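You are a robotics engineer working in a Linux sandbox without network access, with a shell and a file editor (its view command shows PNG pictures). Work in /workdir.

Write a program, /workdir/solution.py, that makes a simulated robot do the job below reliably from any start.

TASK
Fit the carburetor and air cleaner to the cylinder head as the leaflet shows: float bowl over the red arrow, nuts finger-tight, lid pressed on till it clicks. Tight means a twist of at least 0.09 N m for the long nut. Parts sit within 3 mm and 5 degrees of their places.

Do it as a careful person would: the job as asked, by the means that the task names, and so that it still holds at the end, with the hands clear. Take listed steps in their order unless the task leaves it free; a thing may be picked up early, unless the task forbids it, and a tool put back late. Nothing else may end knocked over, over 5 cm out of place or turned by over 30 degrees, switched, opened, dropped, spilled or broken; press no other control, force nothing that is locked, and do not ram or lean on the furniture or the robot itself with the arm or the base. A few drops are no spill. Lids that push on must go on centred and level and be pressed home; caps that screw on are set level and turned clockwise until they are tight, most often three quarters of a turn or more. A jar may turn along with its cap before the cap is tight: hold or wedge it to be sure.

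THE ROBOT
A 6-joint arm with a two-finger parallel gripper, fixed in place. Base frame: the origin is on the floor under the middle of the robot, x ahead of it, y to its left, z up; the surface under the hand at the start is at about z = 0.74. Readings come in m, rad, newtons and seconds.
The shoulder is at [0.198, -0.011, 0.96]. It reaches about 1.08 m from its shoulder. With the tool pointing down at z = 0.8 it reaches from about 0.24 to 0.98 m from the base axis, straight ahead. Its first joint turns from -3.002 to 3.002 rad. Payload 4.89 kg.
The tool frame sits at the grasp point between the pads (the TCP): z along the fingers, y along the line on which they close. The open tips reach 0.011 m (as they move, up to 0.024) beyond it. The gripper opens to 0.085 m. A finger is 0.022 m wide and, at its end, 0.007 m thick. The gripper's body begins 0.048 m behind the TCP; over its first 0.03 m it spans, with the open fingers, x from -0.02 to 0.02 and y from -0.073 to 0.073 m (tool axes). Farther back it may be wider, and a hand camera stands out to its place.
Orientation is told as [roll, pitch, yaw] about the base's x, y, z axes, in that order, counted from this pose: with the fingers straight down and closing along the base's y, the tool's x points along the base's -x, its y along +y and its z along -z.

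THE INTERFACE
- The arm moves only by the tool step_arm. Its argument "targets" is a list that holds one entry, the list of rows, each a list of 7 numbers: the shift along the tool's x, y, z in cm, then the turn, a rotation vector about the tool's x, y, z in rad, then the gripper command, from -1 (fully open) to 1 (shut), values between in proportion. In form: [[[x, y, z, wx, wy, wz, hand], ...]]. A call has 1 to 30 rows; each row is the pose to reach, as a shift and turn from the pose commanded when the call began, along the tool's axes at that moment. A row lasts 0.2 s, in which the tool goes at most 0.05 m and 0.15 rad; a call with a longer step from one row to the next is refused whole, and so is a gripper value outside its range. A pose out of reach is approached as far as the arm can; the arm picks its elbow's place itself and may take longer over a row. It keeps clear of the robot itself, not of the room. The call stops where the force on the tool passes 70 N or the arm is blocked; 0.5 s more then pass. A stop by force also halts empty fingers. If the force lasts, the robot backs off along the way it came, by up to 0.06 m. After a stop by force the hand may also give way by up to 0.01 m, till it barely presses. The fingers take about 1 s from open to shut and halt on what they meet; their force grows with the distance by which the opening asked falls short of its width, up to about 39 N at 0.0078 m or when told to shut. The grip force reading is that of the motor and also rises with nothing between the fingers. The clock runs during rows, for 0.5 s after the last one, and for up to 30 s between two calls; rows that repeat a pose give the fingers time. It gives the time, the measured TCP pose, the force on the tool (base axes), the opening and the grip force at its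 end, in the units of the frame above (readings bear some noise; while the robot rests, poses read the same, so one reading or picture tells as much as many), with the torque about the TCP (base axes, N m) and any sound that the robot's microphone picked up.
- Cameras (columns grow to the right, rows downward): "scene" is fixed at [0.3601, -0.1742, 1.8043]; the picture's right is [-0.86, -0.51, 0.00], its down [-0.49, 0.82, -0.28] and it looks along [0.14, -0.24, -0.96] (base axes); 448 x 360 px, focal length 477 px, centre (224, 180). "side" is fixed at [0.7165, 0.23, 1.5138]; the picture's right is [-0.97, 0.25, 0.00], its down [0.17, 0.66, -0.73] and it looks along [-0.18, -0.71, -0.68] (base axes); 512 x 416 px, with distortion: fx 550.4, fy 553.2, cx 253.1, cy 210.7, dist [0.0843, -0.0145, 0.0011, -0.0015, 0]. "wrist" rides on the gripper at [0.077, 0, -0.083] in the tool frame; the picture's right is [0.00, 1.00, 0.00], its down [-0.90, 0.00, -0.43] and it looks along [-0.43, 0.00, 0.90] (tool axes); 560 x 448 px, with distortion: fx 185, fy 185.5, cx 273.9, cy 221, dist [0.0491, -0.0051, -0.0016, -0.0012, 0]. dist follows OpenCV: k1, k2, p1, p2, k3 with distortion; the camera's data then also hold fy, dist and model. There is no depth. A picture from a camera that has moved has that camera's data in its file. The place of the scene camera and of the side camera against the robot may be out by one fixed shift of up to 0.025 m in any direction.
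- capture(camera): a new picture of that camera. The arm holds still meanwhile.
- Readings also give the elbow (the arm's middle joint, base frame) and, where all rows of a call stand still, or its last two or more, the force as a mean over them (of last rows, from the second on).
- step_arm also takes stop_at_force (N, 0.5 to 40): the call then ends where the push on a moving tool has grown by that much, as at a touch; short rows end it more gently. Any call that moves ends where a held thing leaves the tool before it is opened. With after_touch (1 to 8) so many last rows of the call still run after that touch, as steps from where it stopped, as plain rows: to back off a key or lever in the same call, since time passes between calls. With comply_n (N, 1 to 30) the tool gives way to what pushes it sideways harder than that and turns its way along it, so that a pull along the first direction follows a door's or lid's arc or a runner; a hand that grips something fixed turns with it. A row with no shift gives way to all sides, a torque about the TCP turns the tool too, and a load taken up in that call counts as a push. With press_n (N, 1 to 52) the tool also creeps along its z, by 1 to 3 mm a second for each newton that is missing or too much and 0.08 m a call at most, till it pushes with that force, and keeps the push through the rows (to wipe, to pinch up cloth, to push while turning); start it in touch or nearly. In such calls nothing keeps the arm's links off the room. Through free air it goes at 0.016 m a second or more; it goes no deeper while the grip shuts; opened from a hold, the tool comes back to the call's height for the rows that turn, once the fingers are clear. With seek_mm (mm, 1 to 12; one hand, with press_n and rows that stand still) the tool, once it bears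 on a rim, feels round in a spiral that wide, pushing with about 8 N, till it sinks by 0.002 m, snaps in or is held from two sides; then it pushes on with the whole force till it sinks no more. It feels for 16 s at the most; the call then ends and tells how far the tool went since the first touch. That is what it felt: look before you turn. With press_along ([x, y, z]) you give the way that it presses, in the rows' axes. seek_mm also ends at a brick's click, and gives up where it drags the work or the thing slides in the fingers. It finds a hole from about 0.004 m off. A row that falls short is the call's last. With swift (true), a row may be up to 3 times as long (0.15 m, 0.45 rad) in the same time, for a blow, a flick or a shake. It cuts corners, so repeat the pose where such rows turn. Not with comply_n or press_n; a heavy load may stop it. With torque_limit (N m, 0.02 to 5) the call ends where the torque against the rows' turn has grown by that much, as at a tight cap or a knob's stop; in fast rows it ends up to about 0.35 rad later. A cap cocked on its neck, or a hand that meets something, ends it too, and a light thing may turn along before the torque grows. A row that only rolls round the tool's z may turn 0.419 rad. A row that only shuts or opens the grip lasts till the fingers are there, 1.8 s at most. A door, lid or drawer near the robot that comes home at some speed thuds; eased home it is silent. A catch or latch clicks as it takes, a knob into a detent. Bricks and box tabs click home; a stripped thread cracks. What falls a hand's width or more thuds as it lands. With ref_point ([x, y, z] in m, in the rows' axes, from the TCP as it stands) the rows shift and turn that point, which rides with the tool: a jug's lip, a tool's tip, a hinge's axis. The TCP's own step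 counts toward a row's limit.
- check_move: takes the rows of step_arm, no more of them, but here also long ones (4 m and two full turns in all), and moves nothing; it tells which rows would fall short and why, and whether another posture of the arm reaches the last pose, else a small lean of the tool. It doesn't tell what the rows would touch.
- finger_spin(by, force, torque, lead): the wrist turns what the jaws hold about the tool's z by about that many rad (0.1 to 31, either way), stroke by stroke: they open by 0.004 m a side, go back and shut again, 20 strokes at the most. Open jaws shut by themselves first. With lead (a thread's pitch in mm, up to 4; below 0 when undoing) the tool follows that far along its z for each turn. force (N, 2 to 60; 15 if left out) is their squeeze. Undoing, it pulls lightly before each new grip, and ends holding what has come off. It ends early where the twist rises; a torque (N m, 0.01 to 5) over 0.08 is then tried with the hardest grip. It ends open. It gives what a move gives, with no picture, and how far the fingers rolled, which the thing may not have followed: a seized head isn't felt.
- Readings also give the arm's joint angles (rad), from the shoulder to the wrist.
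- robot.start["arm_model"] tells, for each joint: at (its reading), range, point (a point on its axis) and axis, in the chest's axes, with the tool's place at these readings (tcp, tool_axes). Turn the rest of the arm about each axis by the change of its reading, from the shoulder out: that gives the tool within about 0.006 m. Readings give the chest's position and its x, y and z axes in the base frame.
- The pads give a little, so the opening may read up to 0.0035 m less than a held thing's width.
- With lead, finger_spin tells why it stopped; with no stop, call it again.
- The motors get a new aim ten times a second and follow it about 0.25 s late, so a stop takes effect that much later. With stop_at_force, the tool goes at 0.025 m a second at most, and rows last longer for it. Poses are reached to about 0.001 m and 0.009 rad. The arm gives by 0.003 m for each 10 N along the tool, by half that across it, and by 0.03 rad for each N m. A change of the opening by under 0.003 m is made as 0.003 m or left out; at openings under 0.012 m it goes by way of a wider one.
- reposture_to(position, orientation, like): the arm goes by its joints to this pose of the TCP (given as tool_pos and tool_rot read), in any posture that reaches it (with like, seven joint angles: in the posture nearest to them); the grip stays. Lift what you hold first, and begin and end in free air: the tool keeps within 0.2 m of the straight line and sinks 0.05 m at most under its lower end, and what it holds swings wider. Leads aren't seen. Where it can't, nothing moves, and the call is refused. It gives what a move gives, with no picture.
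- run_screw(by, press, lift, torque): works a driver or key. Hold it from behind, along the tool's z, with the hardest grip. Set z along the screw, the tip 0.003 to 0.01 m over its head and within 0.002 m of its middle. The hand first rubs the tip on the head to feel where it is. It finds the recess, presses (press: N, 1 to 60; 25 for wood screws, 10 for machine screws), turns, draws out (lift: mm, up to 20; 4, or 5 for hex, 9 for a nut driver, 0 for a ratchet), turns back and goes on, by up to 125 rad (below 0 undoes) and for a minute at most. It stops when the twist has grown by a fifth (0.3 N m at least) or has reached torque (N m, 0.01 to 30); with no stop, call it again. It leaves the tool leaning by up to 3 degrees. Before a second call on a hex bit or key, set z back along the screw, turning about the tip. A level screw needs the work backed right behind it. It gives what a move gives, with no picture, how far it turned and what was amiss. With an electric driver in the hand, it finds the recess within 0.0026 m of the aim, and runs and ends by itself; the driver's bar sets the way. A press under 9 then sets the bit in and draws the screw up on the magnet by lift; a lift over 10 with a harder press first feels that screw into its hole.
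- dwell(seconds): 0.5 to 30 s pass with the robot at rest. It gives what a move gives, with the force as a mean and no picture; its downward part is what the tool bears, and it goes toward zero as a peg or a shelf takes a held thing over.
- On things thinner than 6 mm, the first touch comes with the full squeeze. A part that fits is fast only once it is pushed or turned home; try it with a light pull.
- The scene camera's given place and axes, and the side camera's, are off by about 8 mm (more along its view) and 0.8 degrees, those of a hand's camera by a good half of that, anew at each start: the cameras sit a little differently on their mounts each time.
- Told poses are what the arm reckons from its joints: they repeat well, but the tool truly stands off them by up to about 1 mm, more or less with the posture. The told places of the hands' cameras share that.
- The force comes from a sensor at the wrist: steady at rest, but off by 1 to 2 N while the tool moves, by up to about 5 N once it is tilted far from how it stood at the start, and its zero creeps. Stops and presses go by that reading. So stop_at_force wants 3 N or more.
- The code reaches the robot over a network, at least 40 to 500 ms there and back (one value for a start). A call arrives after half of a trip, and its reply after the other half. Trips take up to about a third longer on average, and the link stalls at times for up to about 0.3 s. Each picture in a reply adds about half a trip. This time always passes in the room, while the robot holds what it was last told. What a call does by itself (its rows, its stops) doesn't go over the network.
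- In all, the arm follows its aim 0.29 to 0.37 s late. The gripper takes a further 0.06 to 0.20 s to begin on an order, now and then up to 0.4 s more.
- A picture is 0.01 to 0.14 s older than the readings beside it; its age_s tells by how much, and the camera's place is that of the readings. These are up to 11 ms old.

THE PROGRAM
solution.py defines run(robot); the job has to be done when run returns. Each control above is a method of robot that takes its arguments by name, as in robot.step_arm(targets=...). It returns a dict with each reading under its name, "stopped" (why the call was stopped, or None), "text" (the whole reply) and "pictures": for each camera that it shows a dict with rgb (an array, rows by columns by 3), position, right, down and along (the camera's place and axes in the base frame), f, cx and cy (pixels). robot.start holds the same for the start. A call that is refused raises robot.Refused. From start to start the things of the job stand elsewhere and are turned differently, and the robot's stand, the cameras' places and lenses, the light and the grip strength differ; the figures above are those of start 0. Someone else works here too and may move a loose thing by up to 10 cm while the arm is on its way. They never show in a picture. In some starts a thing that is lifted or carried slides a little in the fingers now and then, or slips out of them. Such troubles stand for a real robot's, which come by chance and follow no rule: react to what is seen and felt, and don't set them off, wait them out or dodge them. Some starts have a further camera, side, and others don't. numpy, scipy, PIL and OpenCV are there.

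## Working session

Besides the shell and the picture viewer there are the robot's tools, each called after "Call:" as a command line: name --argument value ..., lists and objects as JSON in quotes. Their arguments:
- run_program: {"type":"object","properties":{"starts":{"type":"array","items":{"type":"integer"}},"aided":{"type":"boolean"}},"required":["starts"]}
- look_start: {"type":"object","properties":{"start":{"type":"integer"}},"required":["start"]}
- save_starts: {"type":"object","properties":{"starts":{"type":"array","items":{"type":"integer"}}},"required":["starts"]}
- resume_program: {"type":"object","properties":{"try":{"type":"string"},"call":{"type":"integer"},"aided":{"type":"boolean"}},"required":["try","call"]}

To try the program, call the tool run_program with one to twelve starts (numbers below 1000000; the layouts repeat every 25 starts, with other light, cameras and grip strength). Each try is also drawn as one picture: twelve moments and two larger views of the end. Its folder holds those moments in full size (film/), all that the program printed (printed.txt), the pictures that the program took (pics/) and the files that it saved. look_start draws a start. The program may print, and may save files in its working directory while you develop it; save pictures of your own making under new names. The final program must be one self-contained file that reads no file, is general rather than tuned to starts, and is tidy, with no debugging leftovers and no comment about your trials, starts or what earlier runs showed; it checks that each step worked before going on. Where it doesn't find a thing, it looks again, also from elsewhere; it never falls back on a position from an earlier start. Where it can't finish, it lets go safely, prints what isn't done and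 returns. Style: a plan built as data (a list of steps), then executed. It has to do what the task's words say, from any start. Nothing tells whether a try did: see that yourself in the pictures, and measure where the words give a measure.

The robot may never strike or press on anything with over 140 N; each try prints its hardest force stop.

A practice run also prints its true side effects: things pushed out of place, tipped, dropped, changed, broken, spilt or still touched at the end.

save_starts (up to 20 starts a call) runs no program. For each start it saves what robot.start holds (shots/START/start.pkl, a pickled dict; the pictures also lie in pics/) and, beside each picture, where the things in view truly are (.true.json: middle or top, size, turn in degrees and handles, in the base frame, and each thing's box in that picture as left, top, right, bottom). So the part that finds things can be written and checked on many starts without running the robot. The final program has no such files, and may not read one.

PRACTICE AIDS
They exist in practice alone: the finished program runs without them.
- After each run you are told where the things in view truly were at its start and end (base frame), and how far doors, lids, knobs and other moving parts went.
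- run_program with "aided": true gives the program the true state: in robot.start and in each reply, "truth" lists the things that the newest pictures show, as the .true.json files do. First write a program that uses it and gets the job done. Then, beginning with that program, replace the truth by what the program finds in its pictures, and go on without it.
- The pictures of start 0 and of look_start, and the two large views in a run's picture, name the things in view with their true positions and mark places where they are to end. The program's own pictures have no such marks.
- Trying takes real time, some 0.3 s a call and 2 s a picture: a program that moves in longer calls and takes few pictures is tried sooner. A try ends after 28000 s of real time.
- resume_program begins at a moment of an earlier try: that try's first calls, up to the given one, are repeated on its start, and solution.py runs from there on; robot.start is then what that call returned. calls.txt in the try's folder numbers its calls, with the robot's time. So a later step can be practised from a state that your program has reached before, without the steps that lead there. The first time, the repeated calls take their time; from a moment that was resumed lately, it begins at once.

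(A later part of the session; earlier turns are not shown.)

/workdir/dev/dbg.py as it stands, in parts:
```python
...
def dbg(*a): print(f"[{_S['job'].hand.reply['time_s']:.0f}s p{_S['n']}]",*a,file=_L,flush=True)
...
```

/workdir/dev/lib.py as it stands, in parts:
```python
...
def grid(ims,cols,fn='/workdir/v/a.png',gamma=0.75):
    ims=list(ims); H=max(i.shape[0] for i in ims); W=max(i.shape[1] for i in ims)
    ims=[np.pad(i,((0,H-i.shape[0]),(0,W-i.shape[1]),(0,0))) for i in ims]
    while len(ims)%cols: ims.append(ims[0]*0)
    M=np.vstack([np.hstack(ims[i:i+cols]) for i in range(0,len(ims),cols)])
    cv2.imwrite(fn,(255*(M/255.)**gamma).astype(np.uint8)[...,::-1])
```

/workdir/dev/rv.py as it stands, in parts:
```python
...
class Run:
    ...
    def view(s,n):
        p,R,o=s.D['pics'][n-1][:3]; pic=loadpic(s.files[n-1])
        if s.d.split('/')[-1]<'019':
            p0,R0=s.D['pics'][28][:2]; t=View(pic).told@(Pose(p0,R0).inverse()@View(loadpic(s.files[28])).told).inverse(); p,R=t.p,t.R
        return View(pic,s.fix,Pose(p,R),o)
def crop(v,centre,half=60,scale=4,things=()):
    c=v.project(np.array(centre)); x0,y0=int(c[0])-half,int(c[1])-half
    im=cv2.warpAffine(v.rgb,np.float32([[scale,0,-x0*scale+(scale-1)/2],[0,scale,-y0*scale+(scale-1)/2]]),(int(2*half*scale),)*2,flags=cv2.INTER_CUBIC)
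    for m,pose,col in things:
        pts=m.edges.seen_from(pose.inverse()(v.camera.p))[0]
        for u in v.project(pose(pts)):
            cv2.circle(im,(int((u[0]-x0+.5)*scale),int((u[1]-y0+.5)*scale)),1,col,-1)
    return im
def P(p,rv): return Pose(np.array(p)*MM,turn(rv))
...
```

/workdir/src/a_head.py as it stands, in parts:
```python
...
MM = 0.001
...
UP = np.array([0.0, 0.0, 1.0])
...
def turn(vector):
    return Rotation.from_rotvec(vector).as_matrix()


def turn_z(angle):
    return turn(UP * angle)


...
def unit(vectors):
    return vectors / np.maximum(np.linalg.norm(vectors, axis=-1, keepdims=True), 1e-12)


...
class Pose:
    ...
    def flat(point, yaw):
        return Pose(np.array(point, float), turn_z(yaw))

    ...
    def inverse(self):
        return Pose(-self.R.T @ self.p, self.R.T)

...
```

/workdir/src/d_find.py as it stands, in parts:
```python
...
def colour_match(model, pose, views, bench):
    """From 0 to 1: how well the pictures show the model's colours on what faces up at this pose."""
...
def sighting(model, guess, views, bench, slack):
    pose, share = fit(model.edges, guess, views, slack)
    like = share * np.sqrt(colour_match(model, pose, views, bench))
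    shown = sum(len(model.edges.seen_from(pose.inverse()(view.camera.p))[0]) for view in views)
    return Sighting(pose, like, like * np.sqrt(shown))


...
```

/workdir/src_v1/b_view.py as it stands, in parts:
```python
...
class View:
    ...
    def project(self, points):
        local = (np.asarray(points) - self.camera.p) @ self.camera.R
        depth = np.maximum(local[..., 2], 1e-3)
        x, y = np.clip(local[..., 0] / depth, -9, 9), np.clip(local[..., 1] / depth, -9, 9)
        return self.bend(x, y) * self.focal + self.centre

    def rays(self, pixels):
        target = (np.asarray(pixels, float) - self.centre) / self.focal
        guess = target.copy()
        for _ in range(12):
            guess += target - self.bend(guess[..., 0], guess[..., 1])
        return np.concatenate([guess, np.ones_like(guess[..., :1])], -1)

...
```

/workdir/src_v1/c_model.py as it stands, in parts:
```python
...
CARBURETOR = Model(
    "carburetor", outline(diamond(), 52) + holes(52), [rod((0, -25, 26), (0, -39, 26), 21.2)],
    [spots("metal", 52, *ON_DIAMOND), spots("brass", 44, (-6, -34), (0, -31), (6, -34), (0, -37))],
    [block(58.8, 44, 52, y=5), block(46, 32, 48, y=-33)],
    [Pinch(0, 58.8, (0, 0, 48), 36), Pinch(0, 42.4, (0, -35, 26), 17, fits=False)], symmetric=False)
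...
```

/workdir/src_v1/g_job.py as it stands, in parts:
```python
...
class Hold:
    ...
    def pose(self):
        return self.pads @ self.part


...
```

```bash
cd /workdir && cat dev/dbg.py dev/build.sh dev/log.sh dev/edit.py dev/rv.py dev/t12.py dev/e12.py dev/plan.py dev/lib.py; ls runs | tail -20
```

```text
# ---- dev logging
import pickle,time as _t
np.set_printoptions(precision=3,suppress=True,linewidth=200,legacy='1.25')
_L=open('dbg.txt','w'); _S={'n':0,'job':None,'pics':[],'truth':[],'holds':{}}
def dbg(*a): print(f"[{_S['job'].hand.reply['time_s']:.0f}s p{_S['n']}]",*a,file=_L,flush=True)
def mm(p): return '('+' '.join(f'{x*1000:.1f}' for x in p)+')'
def pp(p): return 'None' if p is None else mm(p.p)+' rv('+' '.join(f'{x:.3f}' for x in turn_of(p.R))+')'
def _wrap(cls,name,after):
    f=getattr(cls,name) if cls else globals()[name]
    def g(*a,**k):
        try: r=f(*a,**k)
        except Trouble as e:
            if not getattr(e,'told',0): dbg('!! TROUBLE',name,e); e.told=1
            raise
        after(r,*a,**k); return r
    setattr(cls,name,g) if cls else globals().__setitem__(name,g)
class _Rob:
    def __init__(s,r): s.r=r
    def __getattr__(s,k): return getattr(s.r,k)
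    def capture(s,**k):
        r=s.r.capture(**k); _S['truth']=r.get('truth') or []; return r
def _init(r,j,robot): _S['job']=j; j.hand.robot=_Rob(robot)
_wrap(Job,'__init__',_init)
def _true(name,near):
    c=[t for t in _S['truth'] if t['name']==name]
    return min(c,key=lambda t:np.linalg.norm(np.array(t['centre'])-near)) if c else None
def _tr(name,near):
    t=_true(name,near); return '' if not t else f"TRUE {mm(np.array(t['centre']))} yaw {t['yaw']:.0f} tilt {t['tilt']}"
def _look(v,h):
    _S['n']+=1; j=_S['job']
    _S['pics'].append((h.pose.p,h.pose.R,h.opening,_S['truth']))
    pickle.dump(dict(pics=_S['pics'],fix=h.fix,z=j.z,bench=j.bench,head=j.head and (j.head.p,j.head.R),holds=_S['holds']),open('dbg.pkl','wb'))
_wrap(Hand,'look',_look)
def _note(r,h,reply,aim=None):
    if _S['job'] and (reply.get('stopped') or 'heard' in reply['text'] or 'rolled' in reply['text']):
        hd=_S['job'].hold; j=_S['job']
        at=mm((j.head.inverse()@h.pose@hd.pose@(NUT_LYING if hd.step.model is NUT else Pose.flat((0,0,0),0))).p) if hd else mm(h.pose.p)
        dbg('    reply:',(reply.get('stopped') or '').replace('the force on the tool changed by as much','touch')[:44],reply.get('heard',''),reply.get('fingers rolled',''),at,reply['contact_force'],h.opening)
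_wrap(Hand,'note',_note)
_wrap(Hand,'grip',lambda r,h,o:dbg('   grip',round(o,4),'->',h.opening,h.reply['finger_force'],h.reply['contact_force']))
def _keep(name):
    def f(r,*a,**k): _S[name]=r
    _wrap(None,name,f)
_keep('likeness'); _keep('best_fit')
_fit=fit
def fit(*a,**k):
    r=_fit(*a,**k); _S.setdefault('fits',[]).append(r[1]); return r
_wrap(Job,'still_there',lambda r,j,s,*a:dbg('   there' if r else '   NOT THERE',pp(_S['likeness'][0]),f"{_S['likeness'][1]:.2f}",'' if r else _tr(s.model.name,j.places[s].p)))
_wrap(Job,'survey',lambda r,j:dbg('SURVEY',j.hand.fix*1000,f'{j.z:.4f}',pp(j.head),f"{_S['likeness'][1]:.2f}",len(j.fixed),'missing',[s.model.name for s in PLAN if s not in j.places]))
def _ch(r,j,s,p,must_fit=False,far=False):
    if not must_fit: dbg('  choose',r and (r.fits,round(r.cost,2),round(r.width,4),'lean',round(lean_of(p@r.tool),2)))
_wrap(Job,'choose',_ch)
_wrap(Job,'free_place',lambda r,j,s,h:dbg('  free place',pp(r)))
_mh=Job.measure_hold
def _measure(j):
    _S['fits']=[]
    try: return _mh(j)
    finally:
        h=j.hold; t=_true(h.step.model.name,j.hand.pose.p); d=h.pads.shifted(-UP*(tip_reach(h.grasp.width)-.004))
        _S['holds'][_S['n']]=(h.step.model.name,h.pose.p,h.pose.R)
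        dbg('   hold',mm(d.p[[0,2]]),f"{turn_of(d.R)[1]:.3f} share {_S['fits'][0]:.2f} {max(_S['fits']):.2f} n={len(h.outline.point)}",
            '' if not t else f"TRUE {mm((j.hand.pose@h.pose).inverse()(np.array(t['centre'])))} tilt {t['tilt']}")
Job.measure_hold=_measure
def _rel(j,s): return pp(j.head.inverse()@j.places[s]@(NUT_LYING if s.model is NUT else Pose.flat((0,0,0),0)))
_wrap(Job,'seated',lambda r,j,s,*a:dbg('  SEATED' if r else '  NOT SEATED',s.model.name,_rel(j,s),f"{_S['best_fit'][1]:.2f}",_tr(s.model.name,j.places[s].p)))
_lg=Job.let_go
def _let(j):
    s=j.hold.step; _lg(j); dbg('  let go',_rel(j,s),'base',j.base and mm((j.head.inverse()@j.base).p))
Job.let_go=_let
for _n in ('take','set_on','set_down','find','travel','tighten','press','carry_out','recover'): _wrap(Job,_n,lambda *a,**k:None)
_mv=Hand.move
def _move(h,goal,*a,**k):
    try: return _mv(h,goal,*a,**k)
    except Trouble as e:
        if 'short' in str(e):
            dbg('   short: at',pp(h.pose),'goal',pp(goal),'gap',h.pose.gap_to(goal),'q',h.reply['joint angles'],'post',posture(goal)[:2],np.linalg.norm(posture(goal)[2][2]-SHOULDER))
            st=h.pose.inverse()@goal
            dbg('   ',h.robot.check_move(targets=[[[*map(float,100*st.p),*map(float,turn_of(st.R)),-1.0]]])['text'][:400])
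        raise
Hand.move=_move
_sp=Job.spot
def _spot(j,m,v,*a,**k):
    t=_t.process_time(); r=_sp(j,m,v,*a,**k); l=r and likeness(m,r,v,j.bench,LYING)[1]
    if m is NUT and r: dbg('   flipped',round(max(likeness(m,(r@HALF_TURN).shifted(r.R[:,0]*d),v,j.bench,LYING)[1] for d in (0,-.003,.003)),2),'flange to',round(np.degrees(r.yaw)))
    if j.area is not None or not l or l<0.45: dbg('spot',m.name,len(v),pp(r),l and round(l,2),_tr(m.name,j.hand.pose.p))
    return r
Job.spot=_spot
_run=run
def run(robot):
    import traceback
    try: _run(robot)
    except Exception as e: dbg('CRASH',traceback.format_exc()); print('CRASH',repr(e))
#!/bin/bash
cd /workdir; if [ "$1" = final ]; then cat src/[a-z]_*.py > solution.py; else cat src/[a-z]_*.py dev/dbg.py "$@" > solution.py; fi; python3 -m py_compile solution.py && wc -l solution.py
#!/bin/bash
# short digest of a run: dev/log.sh 024_start0
for d in "$@"; do echo "== $d"; grep -v "there (\|reply:   [0-9]\|   grip\|^.*spot .* [13] (" /workdir/runs/$d/dbg.txt | awk '
/   hold/ { if (match($0,/hold \(([-0-9.]+) ([-0-9.]+)\) ([-0-9.]+) share ([0-9.]+)/,m)) { if (m[1]*m[1]+m[2]*m[2]<0.5 && m[3]*m[3]<0.0004 && m[4]>0.55) next } }
/  SEATED|let go|choose \(True, 0\.[0-9]*, [0-9.]*, .lean., 0\.[0-5]|rose to the torque/ { next }
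{ print }' | cut -c1-165; done
def edit(p,*pairs):
    p='/workdir/'+p; s=open(p).read()
    for a,b in pairs:
        if isinstance(a,tuple):
            i=s.index(a[0]); j=s.index(a[1],i); s=s[:i]+b+s[j:]
        else:
            assert a in s,a
            s=s.replace(a,b)
    open(p,'w').write(s)
# helpers to look at a debug run
exec(open('/workdir/dev/lib.py').read())
class Run:
    def __init__(s,d):
        if not os.path.isdir(str(d)): d=glob.glob(f'/workdir/runs/{int(d):03d}_*')[0]
        s.d=d; s.D=pickle.load(open(d+'/dbg.pkl','rb')); s.files=sorted(glob.glob(d+'/pics/*_wrist.png'),key=lambda f:int(os.path.basename(f).split('_')[0]))
        s.files=s.files[len(s.files)-len(s.D['pics']):]
        s.fix,s.z,s.bench=s.D['fix'],s.D['z'],s.D['bench']; s.head=s.D['head'] and Pose(*s.D['head'])
    def view(s,n):
        p,R,o=s.D['pics'][n-1][:3]; pic=loadpic(s.files[n-1])
        if s.d.split('/')[-1]<'019':
            p0,R0=s.D['pics'][28][:2]; t=View(pic).told@(Pose(p0,R0).inverse()@View(loadpic(s.files[28])).told).inverse(); p,R=t.p,t.R
        return View(pic,s.fix,Pose(p,R),o)
def crop(v,centre,half=60,scale=4,things=()):
    c=v.project(np.array(centre)); x0,y0=int(c[0])-half,int(c[1])-half
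    im=cv2.warpAffine(v.rgb,np.float32([[scale,0,-x0*scale+(scale-1)/2],[0,scale,-y0*scale+(scale-1)/2]]),(int(2*half*scale),)*2,flags=cv2.INTER_CUBIC)
    for m,pose,col in things:
        pts=m.edges.seen_from(pose.inverse()(v.camera.p))[0]
        for u in v.project(pose(pts)):
            cv2.circle(im,(int((u[0]-x0+.5)*scale),int((u[1]-y0+.5)*scale)),1,col,-1)
    return im
def P(p,rv): return Pose(np.array(p)*MM,turn(rv))
class FakeRobot:
    def __init__(s,start): s.start=start
class Replay:
    """runs Job.survey on the stored pictures of a run"""
    def __new__(c,r,start=0):
        j=Job(FakeRobot(pickle.load(open(f'/workdir/shots/{start%25}/start.pkl','rb')))); n=[0]
        def look():
            n[0]+=1; v=r.view(n[0]); v.correct(j.hand.fix); j.hand.pose=v.tool; return v
        j.hand.look=look; j.travel=lambda *a,**k:None; j.n=n
        return j
exec(open('/workdir/dev/rv.py').read())
ims=[]
for d,ns,m,c in (('030_start2',(29,31,32),CARBURETOR,(709,214,779)),('030_start4',(19,21,22),INSULATOR,(730,404,747)),('030_start2',(19,21,22),INSULATOR,(729,518,747)),('030_start4',(44,46,47),FILTER,(871,-347,754)),('030_start4',(54,56,57),LID,(792,-165,761)),('030_start2',(53,55,56),NUT,(627,-275,749)),('030_start2',(39,41,42),BASE,(472,-2,746)),('030_start4',(66,68,69),NUT,(720,-65,749)),('029_start8',(68,69,70),BASE,(507,303,756)),('029_start6',(137,138,139),LID,(941,98,770)),('029_start7',(77,78,79),NUT,(502,-889,747)),('029_start5',(66,67,68),NUT,(565,61,747))):
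    r=Run('/workdir/runs/'+d); vs=[r.view(k) for k in ns]; t=time.time(); res=[]
    for a in [(0,0)]+list(m.tumbles):
        S=search(m,m.lying(*a),vs,Sheet(np.array(c)*MM,.15,.15,.001 if m is NUT else .002),r.z,r.bench,8,[b.at(r.head) for b in HEAD.bulk])
        res+=[(sighting(m,p,vs,r.bench,LOOSE),sc,a) for sc,p in S[:2]]
    res.sort(key=lambda e:-e[0].weight); print(m.name,round(time.time()-t),'col %.2f'%colour_match(m,res[0][0].pose,vs,r.bench),' '.join(f"| {s.weight:.1f} {s.like:.2f} {sc:.2f} {a} t{np.degrees(s.pose.tilt):.0f} y{np.degrees(s.pose.yaw):.0f}" for s,sc,a in res[:5]))
    p=res[0][0].pose; h=24 if m is NUT else 60 if m in (CARBURETOR,INSULATOR) else 100
    ims.append(crop(vs[1],p(m.bulk[0].pose.p),h,150/h,[(m,p,(0,255,0))]))
grid(ims,4)

# ---- experiment: put the parts down in other attitudes and photograph them
def _exp(j):
    j.survey(); h=j.hand; rng=np.random.default_rng(int(abs(j.head.p[0]*1e4)))
    scheme=int(round(abs(j.head.p[1])*1000)+round(j.head.p[0]*1000))
    mode=MODES[min(MODES,key=lambda k:np.linalg.norm(j.head.p[:2]-k))]
    for step in [PLAN[i] for i in (1,3,5,8,10,6,0)]:
        try:
            if mode=='over' and step.model is not NUT and not step.model.rest:
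                def ch(s,p,must_fit=False,far=False):
                    gs=[g for g in grasps(s.model,j.z+.0006-p.p[2],False) if j.room(p@g.tool,g.opening,j.blocks(s))>.003 and abs(lean_of(p@g.tool)-.9)<.14]
                    return gs[0] if gs else Job.choose(j,s,p)
                j.choose=ch
            j.take(step); j.__dict__.pop('choose',None)
            held=j.hold.pose; at=j.free_place(step,held).p if step.model.rest or step.model is NUT else j.places[step].p
            best=None
            for yaw,lean,sl in product(np.arange(12)*np.pi/6,{'side':[0],'end':[1.2,-1.2],'over':[1.15,-1.15]}[mode] if not step.model.rest else [0],[1.15,-1.15] if mode=='side' and not step.model.rest else [0]):
                R=turn(heading(yaw)*sl)@tool_axes(yaw,lean); part=Pose(np.zeros(3),R)@held; pts=part(step.model.points)
                for up in (0.002,0.015,0.03,0.05):
                    tool=Pose(at-at_height(pts.mean(0),pts[:,2].min()-up),R)
                    if j.room(tool,FULL_OPENING,j.blocks(step),0.1)>0.004:
                        c=-round(part.tilt,1)*10+up*20+strain(tool)
                        if best is None or c<best[0]: best=(c,tool)
                        break
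            tool=best[1]; j.travel(tool.shifted(UP*.05)); h.move(tool,0.01); dbg('DROP',step.model.name,mode,'tilt',np.degrees((h.pose@held).tilt))
            j.let_go(); h.grip(FULL_OPENING); h.move(h.aim.shifted(-h.aim.R[:,2]*0.05+UP*0.02),0.01); h.rise(0.05)
            j.places[step]=Pose.flat(at,0); j.fixed.append(Block(Pose.flat(at,0),np.array([.04,.04,.07])))
            for sw in (-1.3,0,1.3):
                j.view(at+UP*.02,0.17,sw); dbg('PIC',step.model.name,_tr(step.model.name,at))
            for sw in (-1.3,1.3):
                j.view(at+UP*.02,0.13,sw,0.6)
        except Exception as e:
            dbg('EXC',repr(e))
            if j.hold: j.let_go()
            h.rise(.05)
Job.run=_exp
MODES={(0.5757247042796099, -0.3647307931824946):'side',(0.615753169066707, 0.14876632085870203):'end',(0.6663871210922513, 0.1506694920789996):'over'}
exec(open('/workdir/dev/lib.py').read())
HEADS=pickle.load(open('/workdir/dev/heads.pkl','rb'))
OFFS={'insulator block':(0,12),'carburetor':(2.5,-11.2)}
class Rob:
    def __init__(s,k): s.start=pickle.load(open(f'/workdir/shots/{k}/start.pkl','rb'))
def relayout(j,rng):
    """positions as in another layout, jittered, with new turns, not overlapping"""
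    k=int(rng.integers(25)); o,_=make(k); new={}; obs=[b for b in j.fixed]
    def clear(bl): return all(b.distance(a.pose.p)>0.015 and a.distance(b.pose.p)>0.02 for a in obs for b in bl) and all(a.distance(np.linspace(b.points(),b.points()[::-1][[2,1,0]*9] if 0 else np.roll(b.points(),3,0),4).reshape(-1,3)).min()>0.006 for a in obs for b in bl)
    rel={s:o.head.inverse()@p for s,p in o.places.items()}; G=[s for s in PLAN if s.model.rest]
    for s in [PLAN[2]]+[s for s in PLAN if s not in G]:
        for _ in range(300):
            p=j.head@Pose.flat(rel[s].p+[*rng.normal(0,.035,2),0],rel[s].yaw+rng.normal(0,.3) if s in G else rng.uniform(-np.pi,np.pi))
            ps={q:p@rel[s].inverse()@rel[q] for q in G} if s in G else {s:p}
            bl=[b.at(v) for q,v in ps.items() for b in q.model.bulk+([STAND] if q in G else [])]
            if clear(bl) and all(.33<np.hypot(*v.p[:2])<(1.07 if s not in G else .98) for v in ps.values()): break
        new.update(ps); obs+=bl
    j.places=new
def make(k,seed=0,jit=0.0):
    rng=np.random.default_rng(seed*100+k); j=Job(Rob(k)); h=j.hand; T=truth(k); log=[]
    j.head=Pose.flat(at_height(HEADS[k][0],.74),np.round(HEADS[k][1]/(np.pi/4))*np.pi/4); j.fixed=[b.at(j.head) for b in HEAD.bulk]
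    for t in T:
        if t['name']=='carburetor leaflet':
            y=np.radians(t['yaw']); j.fixed+=[b.at(Pose.flat(at_height(t['centre'],.74)-.091*heading(y+np.pi/2),y)) for b in LEAFLET.bulk]; break
    for s in PLAN:
        t=next(t for t in T if t['name']==s.model.name); T.remove(t)
        y=np.radians(t['yaw']) if s.model is not NUT else rng.uniform(-np.pi,np.pi); o=OFFS.get(s.model.name,(0,0))
        j.places[s]=Pose.flat(at_height(t['centre'],.74+s.model.rest)-turn_z(y)@[o[0]*MM,o[1]*MM,0],y)
    if seed>=10: relayout(j,rng)
    j.fixed+=[STAND.at(p) for s,p in j.places.items() if s.model.rest]
    j.area=cv2.convexHull(np.float32([p.p[:2] for p in (j.head,*j.places.values())]))
    j.calls=0
    def follow(poses,**o):
        j.calls+=1
        for p in poses:
            if not (np.linalg.norm(posture(p)[2][2]-SHOULDER)<0.816 and abs(posture(p)[1])<3.05): log.append(f'UNREACH {np.linalg.norm(posture(p)[2][2]-SHOULDER):.3f} {posture(p)[1]:.2f}'); break
        h.pose=h.aim=poses[-1]; h.opening=max(h.asked,j.hold.grasp.width if j.hold else 0); h.gripping=True; h.reply=dict(stopped=None,text='heard twist')
    h.follow=follow; h.look=lambda:None; h.note=lambda r:None; h.robot.finger_spin=lambda **k:None
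    j.still_there=lambda *a:True; j.measure_hold=lambda:j.hold.pose
    def find(step): j.view(at_height(j.places[step].p,j.z),0.15,0)
    j.find=find
    ch=j.choose
    def choose(step,pose,must_fit=False,far=False):
        g=ch(step,pose,must_fit,far)
        if not must_fit and g and (g.cost>(0.6 if step.model is not NUT else 0.9)): log.append(f"{step.model.name[-9:]}:{'' if g.fits else 'FETCH '}c{g.cost:.2f} l{np.degrees(lean_of(pose@g.tool)):.0f} o{(g.opening-g.width)*1000:.0f}")
        return g
    j.choose=choose
    return j,log
def traced(*a): return None
def fit(e,g,*a): return g,1.0
def best_fit(e,g,*a): return g,1.0
def colour_match(*a): return 1.0
def colours_at(p,*a): return np.zeros((len(p),3))
def test(k,seed=0):
    j,log=make(k,seed); t=time.time()
    try: [j.view(j.head(UP*STUD_TIP_Z*MM),0.14,s) for s in (-1.4,1.4,0)]
    except Trouble as e: log.append(f'!!HEADVIEW {e}')
    for s in PLAN:
        for _ in range(3):
            try:
                if j.carry_out(s): break
            except Trouble as e:
                log.append(f'!!{s.model.name}: {e} (held {bool(j.hold)})'); j.hold=None; j.places[s]=j.goals(s)[0]; j.hand.pose=j.hand.aim=Pose(j.head(UP*.3),tool_axes(bearing(j.head.p))); break
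        else: log.append(f'!!{s.model.name} loops')
        j.done.append(s)
    return f'{k}/{seed} {time.time()-t:.0f}s '+' | '.join(log)
if __name__=='__main__':
    from multiprocessing import Pool
    ks=eval(sys.argv[1]) if len(sys.argv)>1 else range(25); seeds=eval(sys.argv[2]) if len(sys.argv)>2 else [0]
    with Pool(2) as p:
        for l in p.starmap(test,[(k,s) for s in seeds for k in ks],1): print(l)
import glob,json,pickle,sys,time,os
src=''.join(open(f).read() for f in sorted(glob.glob('/workdir/src/*.py')))
exec(compile(src,'all','exec'))
np.set_printoptions(precision=4,suppress=True,linewidth=200)
def truth(s):
    T={}
    for c in ['scene','wrist','side']:
        for t in json.load(open(f'/workdir/shots/{s%25}/pics/000_{c}.true.json'))['things']:
            T[(t['name'],tuple(t['centre']))]=t
    return list(T.values())
def loadpic(fn):
    p=json.load(open(fn[:-4]+'.json')); p['rgb']=cv2.imread(fn)[...,::-1].copy(); return p
_d=pickle.load(open('/workdir/shots/0/start.pkl','rb'))
_M=View(_d['pictures']['wrist']).told
_m=_d['arm_model']
MOUNT=Pose(np.array(_d['tool_pos']),DOWN_AXES).inverse()@_M
def mkview(p,fix=np.zeros(6),opening=0.085):
    t=View(p).told@MOUNT.inverse()
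    return View(p,fix,t,opening)
def loadrun(d,cam='wrist'): return [loadpic(f) for f in sorted(glob.glob(d+f'/pics/*_{cam}.png'))]
def grid(ims,cols,fn='/workdir/v/a.png',gamma=0.75):
    ims=list(ims); H=max(i.shape[0] for i in ims); W=max(i.shape[1] for i in ims)
    ims=[np.pad(i,((0,H-i.shape[0]),(0,W-i.shape[1]),(0,0))) for i in ims]
    while len(ims)%cols: ims.append(ims[0]*0)
    M=np.vstack([np.hstack(ims[i:i+cols]) for i in range(0,len(ims),cols)])
    cv2.imwrite(fn,(255*(M/255.)**gamma).astype(np.uint8)[...,::-1])
022_start0
023_start0
024_start0
024_start1
024_start2
024_start3
025_start0
026_start0
027_start1
028_start0
028_start1
028_start4
028_start5
029_start5
029_start6
029_start7
029_start8
030_start0
030_start2
030_start4
```

View /workdir/start0/pics/000_scene.png

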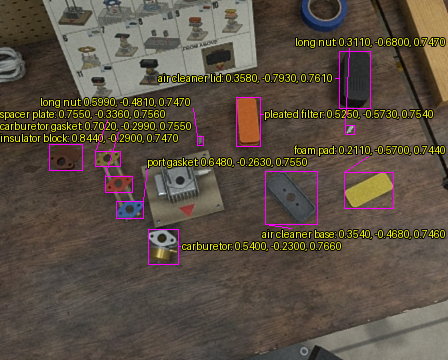

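```bash
cd /workdir && cat > dev/t13.py <<'E'
exec(open('/workdir/dev/rv.py').read())
r=Run('/workdir/runs/030_start2'); m=CARBURETOR; c=np.array((709,214,779))*MM
vs=[r.view(k) for k in (28,29,30,31,32)]
print([t for t in r.D['pics'][30][3] if t['name']=='carburetor'])
print((r.head.inverse())(c))
ims=[]
for roll in (59,-59):
    R=turn_z(np.radians(4))@turn([np.radians(roll),0,0]); g=Pose(c-R@np.array([2.5,-11.2,26])*MM,R)
    s=sighting(m,g,[vs[1],vs[3],vs[4]],r.bench,LOOSE); s=sighting(m,s.pose,[vs[1],vs[3],vs[4]],r.bench,LOOSE); print(roll,s.like,s.weight,s.pose.p,np.degrees(s.pose.tilt),colour_match(m,s.pose,vs,r.bench), s.pose(m.corners)[:,2].min())
    ims+=[crop(v,c,60,2.5,[(m,s.pose,(0,255,0))]) for v in (vs[1],vs[3],vs[4])]
ims+=[crop(v,c,60,2.5) for v in (vs[1],vs[3],vs[4])]
grid(ims,3)
E
python3 dev/t13.py
```

```text
[{'name': 'carburetor', 'centre': [0.709, 0.214, 0.779], 'size': [0.064, 0.075, 0.052], 'yaw': 4.0, 'tilt': 59, 'foot_top_z': [0.724, 0.834]}]
[-0.0634  0.0938  0.0385]
59 0.14950133542732952 5.617750154991899 [0.7042 0.2414 0.7759] 58.4796230834982 0.5376437608854466 0.7433465465692229
-59 0.1608929750173769 7.059150629795263 [0.7103 0.1973 0.7561] 60.22928126415942 0.4981343847744657 0.7414370946109923
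```

View /workdir/v/a.png

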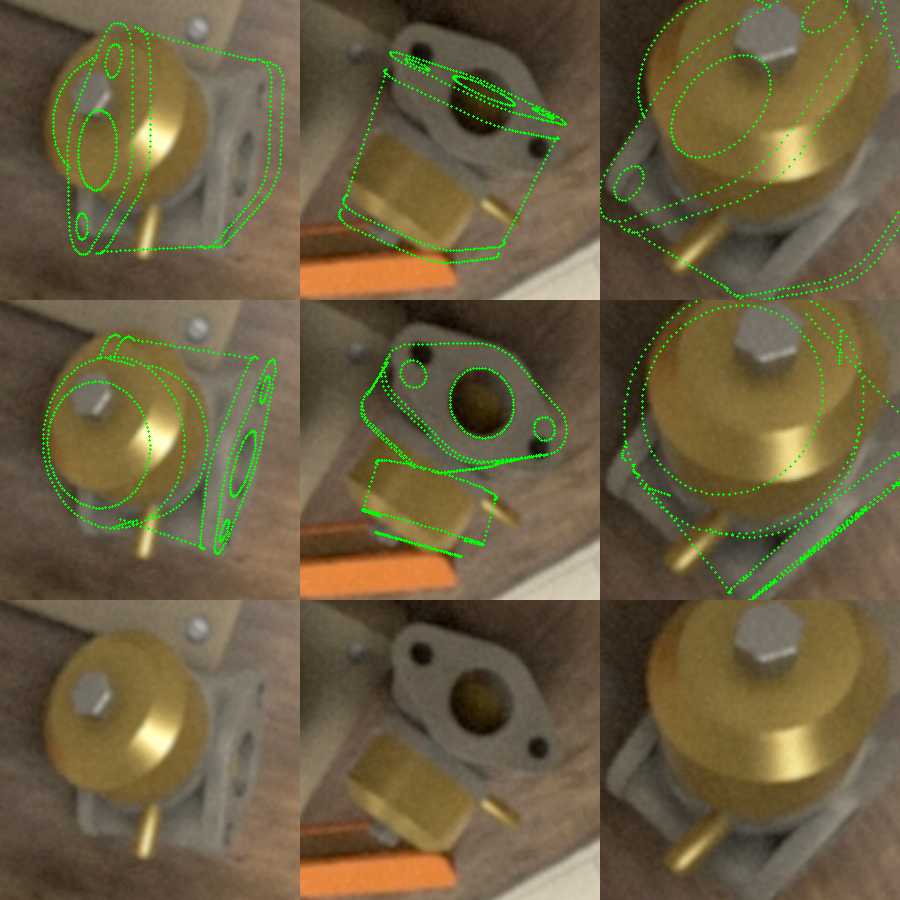

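```bash
cd /workdir && cat > dev/t13.py <<'E'
exec(open('/workdir/dev/rv.py').read())
r=Run('/workdir/runs/030_start2'); m=CARBURETOR; c=np.array((709,214,779))*MM
vs=[r.view(k) for k in (29,31,32)]
ims=[]; rng=np.random.default_rng(0)
R=turn_z(np.radians(4))@turn([np.radians(-59),0,0]); g=Pose(np.array([.7103,.1973,.7561]),R)
best=sighting(m,g,vs,r.bench,LOOSE); t=time.time()
for i in range(60):
    mid=Pose.flat(m.bulk[0].pose.p,0)
    s=sighting(m,best.pose@mid@Pose(rng.normal(0,.003,3),turn(rng.normal(0,.12,3)))@mid.inverse(),vs,r.bench,LOOSE)
    if s.weight>best.weight: best=s; print(i,round(s.like,2),round(s.weight,1),s.pose.p,np.degrees(Rotation.from_matrix(s.pose.R).as_euler('xyz')),s.pose(m.corners)[:,2].min())
print(time.time()-t)
ims+=[crop(v,c,70,2.2,[(m,best.pose,(0,255,0))]) for v in vs]
grid(ims,3)
E
python3 dev/t13.py
```

```text
0 0.12 5.2 [0.7127 0.1984 0.7564] [-59.3033   1.2583   9.605 ] 0.7418853015831385
2 0.14 6.3 [0.7077 0.1935 0.7571] [-64.146   -2.4575  12.2392] 0.7418692661706946
44 0.15 6.5 [0.7121 0.1939 0.7557] [-66.9605 -12.2925  20.1802] 0.7400601903105528
52 0.17 7.3 [0.7169 0.1973 0.7603] [-66.915  -17.1165  24.1757] 0.7446290134012762
5.441343545913696
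```

View /workdir/v/a.png

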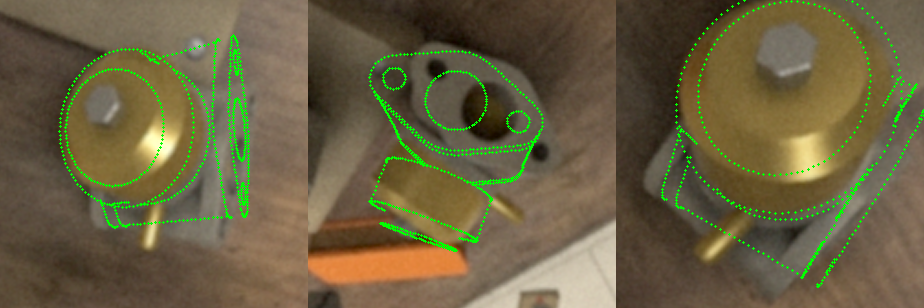

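```bash
cd /workdir && cat > dev/t13.py <<'E'
exec(open('/workdir/dev/rv.py').read())
r=Run('/workdir/runs/030_start2'); m=CARBURETOR; c=np.array((709,214,779))*MM
vs=[r.view(k) for k in (29,31,32)]
res=[]
for a,b in ((.45,.73),(-.45,.73),(.66,.547),(-.66,.547)):
  for yaw in range(-40,41,10):
    pitch=-np.arcsin(a); roll=np.arctan2(-b,.515)
    R=turn_z(np.radians(yaw))@turn([0,pitch,0])@turn([roll,0,0]); g=Pose(c-R@np.array([2.5,-11.2,26])*MM,R)
    s=sighting(m,g,vs,r.bench,LOOSE); s=sighting(m,s.pose,vs,r.bench,LOOSE); res.append(s)
res.sort(key=lambda s:-s.weight)
for s in res[:4]: print(round(s.like,2),round(s.weight,1),s.pose.p,np.degrees(Rotation.from_matrix(s.pose.R).as_euler('xyz')),s.pose(m.corners)[:,2].min())
grid([crop(v,c,70,2.2,[(m,res[0].pose,(0,255,0))]) for v in vs],3)
E
python3 dev/t13.py
```

```text
0.36 15.8 [0.7181 0.2    0.7553] [-55.4631 -24.2983   3.8304] 0.7397044897793457
0.36 15.6 [0.7184 0.1996 0.7557] [-56.6744 -24.7143   5.3186] 0.7399076058095314
0.19 8.5 [0.6882 0.2121 0.7592] [-54.072   28.0363 -41.6344] 0.7423284061260499
0.17 7.4 [0.6876 0.2177 0.7611] [-45.7743  39.7619 -40.4099] 0.7406711947569069
```

View /workdir/v/a.png

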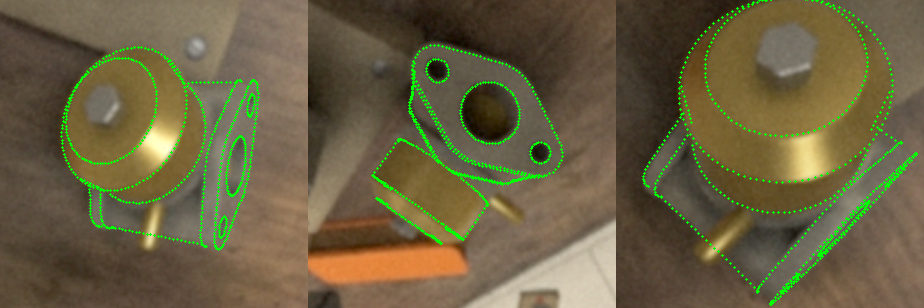

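```bash
cd /workdir && cat > dev/t13.py <<'E'
exec(open('/workdir/dev/rv.py').read())
r=Run('/workdir/runs/030_start2'); m=CARBURETOR; c=np.array((709,214,779))*MM
vs=[r.view(k) for k in (29,31,32)]
g=Pose(np.array([0.7181,0.2,0.7553]),Rotation.from_euler('xyz',[-55.46,-24.3,3.83],degrees=True).as_matrix())
def tri(px):
    A=np.zeros((3,3)); b=np.zeros(3)
    for i,(v,p) in enumerate(zip(vs,px)):
        if p is None: continue
        cc=v.project(c); x0,y0=int(cc[0])-70,int(cc[1])-70
        u=np.array([(p[0]-308*i)/2.2+x0-.5,p[1]/2.2+y0-.5]); d=unit(v.camera.R@v.rays(u)); M=np.eye(3)-np.outer(d,d); A+=M; b+=M@v.camera.p
    return g.inverse()(np.linalg.solve(A,b))/MM
print('tip',tri([(148,246),(520,218),(703,254)]),'root',tri([(153,208),(492,201),(738,222)]),'bolt',tri([(102,104),(400,234),(785,50)]))
os.system('grep -n "spot carburetor [0-9]" /workdir/runs/02[89]_start*/dbg.txt | cut -c1-150')
ims=[]
for d,n in (('028_start0',None),('028_start1',None),('028_start4',None),('029_start5',None)):
    import re
    L=open(f'/workdir/runs/{d}/dbg.txt').read(); n=int(re.findall(r'p(\d+)\] spot carburetor [13] ',L)[0]); q=Run('/workdir/runs/'+d)
    x=re.findall(r'spot carburetor [13] \((.*?)\) rv\((.*?)\)',L)[0]; p=P([float(a) for a in x[0].split()],[float(a) for a in x[1].split()])
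    ims+=[crop(q.view(n+k),p(UP*.03),75,2) for k in (0,1)]
grid(ims,4)
E
python3 dev/t13.py
```

```text
/workdir/runs/028_start0/dbg.txt:32:[298s p37] spot carburetor 1 (547.4 -241.3 740.3) rv(-0.000 0.000 -2.815) 0.91 TRUE (540.0 -230.0 766.0) yaw -161 
/workdir/runs/028_start1/dbg.txt:33:[281s p37] spot carburetor 1 (616.2 378.4 739.2) rv(-0.000 0.000 0.478) 0.87 TRUE (624.0 369.0 766.0) yaw 27 tilt 
/workdir/runs/028_start4/dbg.txt:32:[264s p37] spot carburetor 1 (834.0 481.1 740.1) rv(0.000 0.000 1.074) 0.77 TRUE (847.0 477.0 766.0) yaw 62 tilt 0
/workdir/runs/028_start5/dbg.txt:44:[303s p41] spot carburetor 1 (931.6 608.8 740.3) rv(0.000 0.000 2.821) 0.89 TRUE (934.0 622.0 766.0) yaw 161 tilt 
/workdir/runs/028_start5/dbg.txt:50:[335s p43] spot carburetor 1 (931.9 608.9 740.3) rv(0.000 0.000 2.821) 0.89 TRUE (934.0 622.0 766.0) yaw 161 tilt 
/workdir/runs/028_start5/dbg.txt:56:[367s p45] spot carburetor 1 (932.0 609.2 740.3) rv(0.000 0.000 2.821) 0.89 TRUE (934.0 622.0 766.0) yaw 161 tilt 
/workdir/runs/028_start5/dbg.txt:61:[401s p47] spot carburetor 1 (932.0 609.1 740.3) rv(0.000 0.000 2.818) 0.89 TRUE (934.0 622.0 766.0) yaw 161 tilt 
/workdir/runs/029_start5/dbg.txt:32:[276s p37] spot carburetor 1 (932.1 608.8 740.3) rv(0.000 0.000 2.818) 0.89 TRUE (934.0 622.0 766.0) yaw 161 tilt 
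/workdir/runs/029_start5/dbg.txt:43:[328s p42] spot carburetor 1 (678.9 71.6 740.2) rv(0.000 0.000 2.276) 0.85 TRUE (687.0 82.0 766.0) yaw 130 tilt 0
/workdir/runs/029_start6/dbg.txt:41:[280s p41] spot carburetor 1 (911.5 554.2 739.8) rv(0.000 0.000 2.944) 0.81 TRUE (912.0 568.0 766.0) yaw 168 tilt 
/workdir/runs/029_start6/dbg.txt:52:[319s p46] spot carburetor 1 (847.0 246.4 739.4) rv(-0.000 0.000 2.894) 0.89 TRUE (848.0 260.0 766.0) yaw 166 tilt
/workdir/runs/029_start7/dbg.txt:33:[275s p37] spot carburetor 1 (952.6 -399.7 739.9) rv(0.000 0.000 0.748) 0.44 TRUE (964.0 -406.0 766.0) yaw 44 tilt
/workdir/runs/029_start7/dbg.txt:42:[310s p41] spot carburetor 1 (939.7 -394.8 740.0) rv(0.000 0.000 0.601) 0.62 TRUE (950.0 -403.0 766.0) yaw 34 tilt
/workdir/runs/029_start8/dbg.txt:40:[329s p38] spot carburetor 1 (695.4 601.1 740.3) rv(-0.000 0.000 1.871) 0.64 TRUE (707.0 608.0 766.0) yaw 107 tilt
tip [ 33.8085 -19.3814  34.2033] root [ 21.6246 -20.453   34.1728] bolt [  0.4456 -50.639   27.1602]
```

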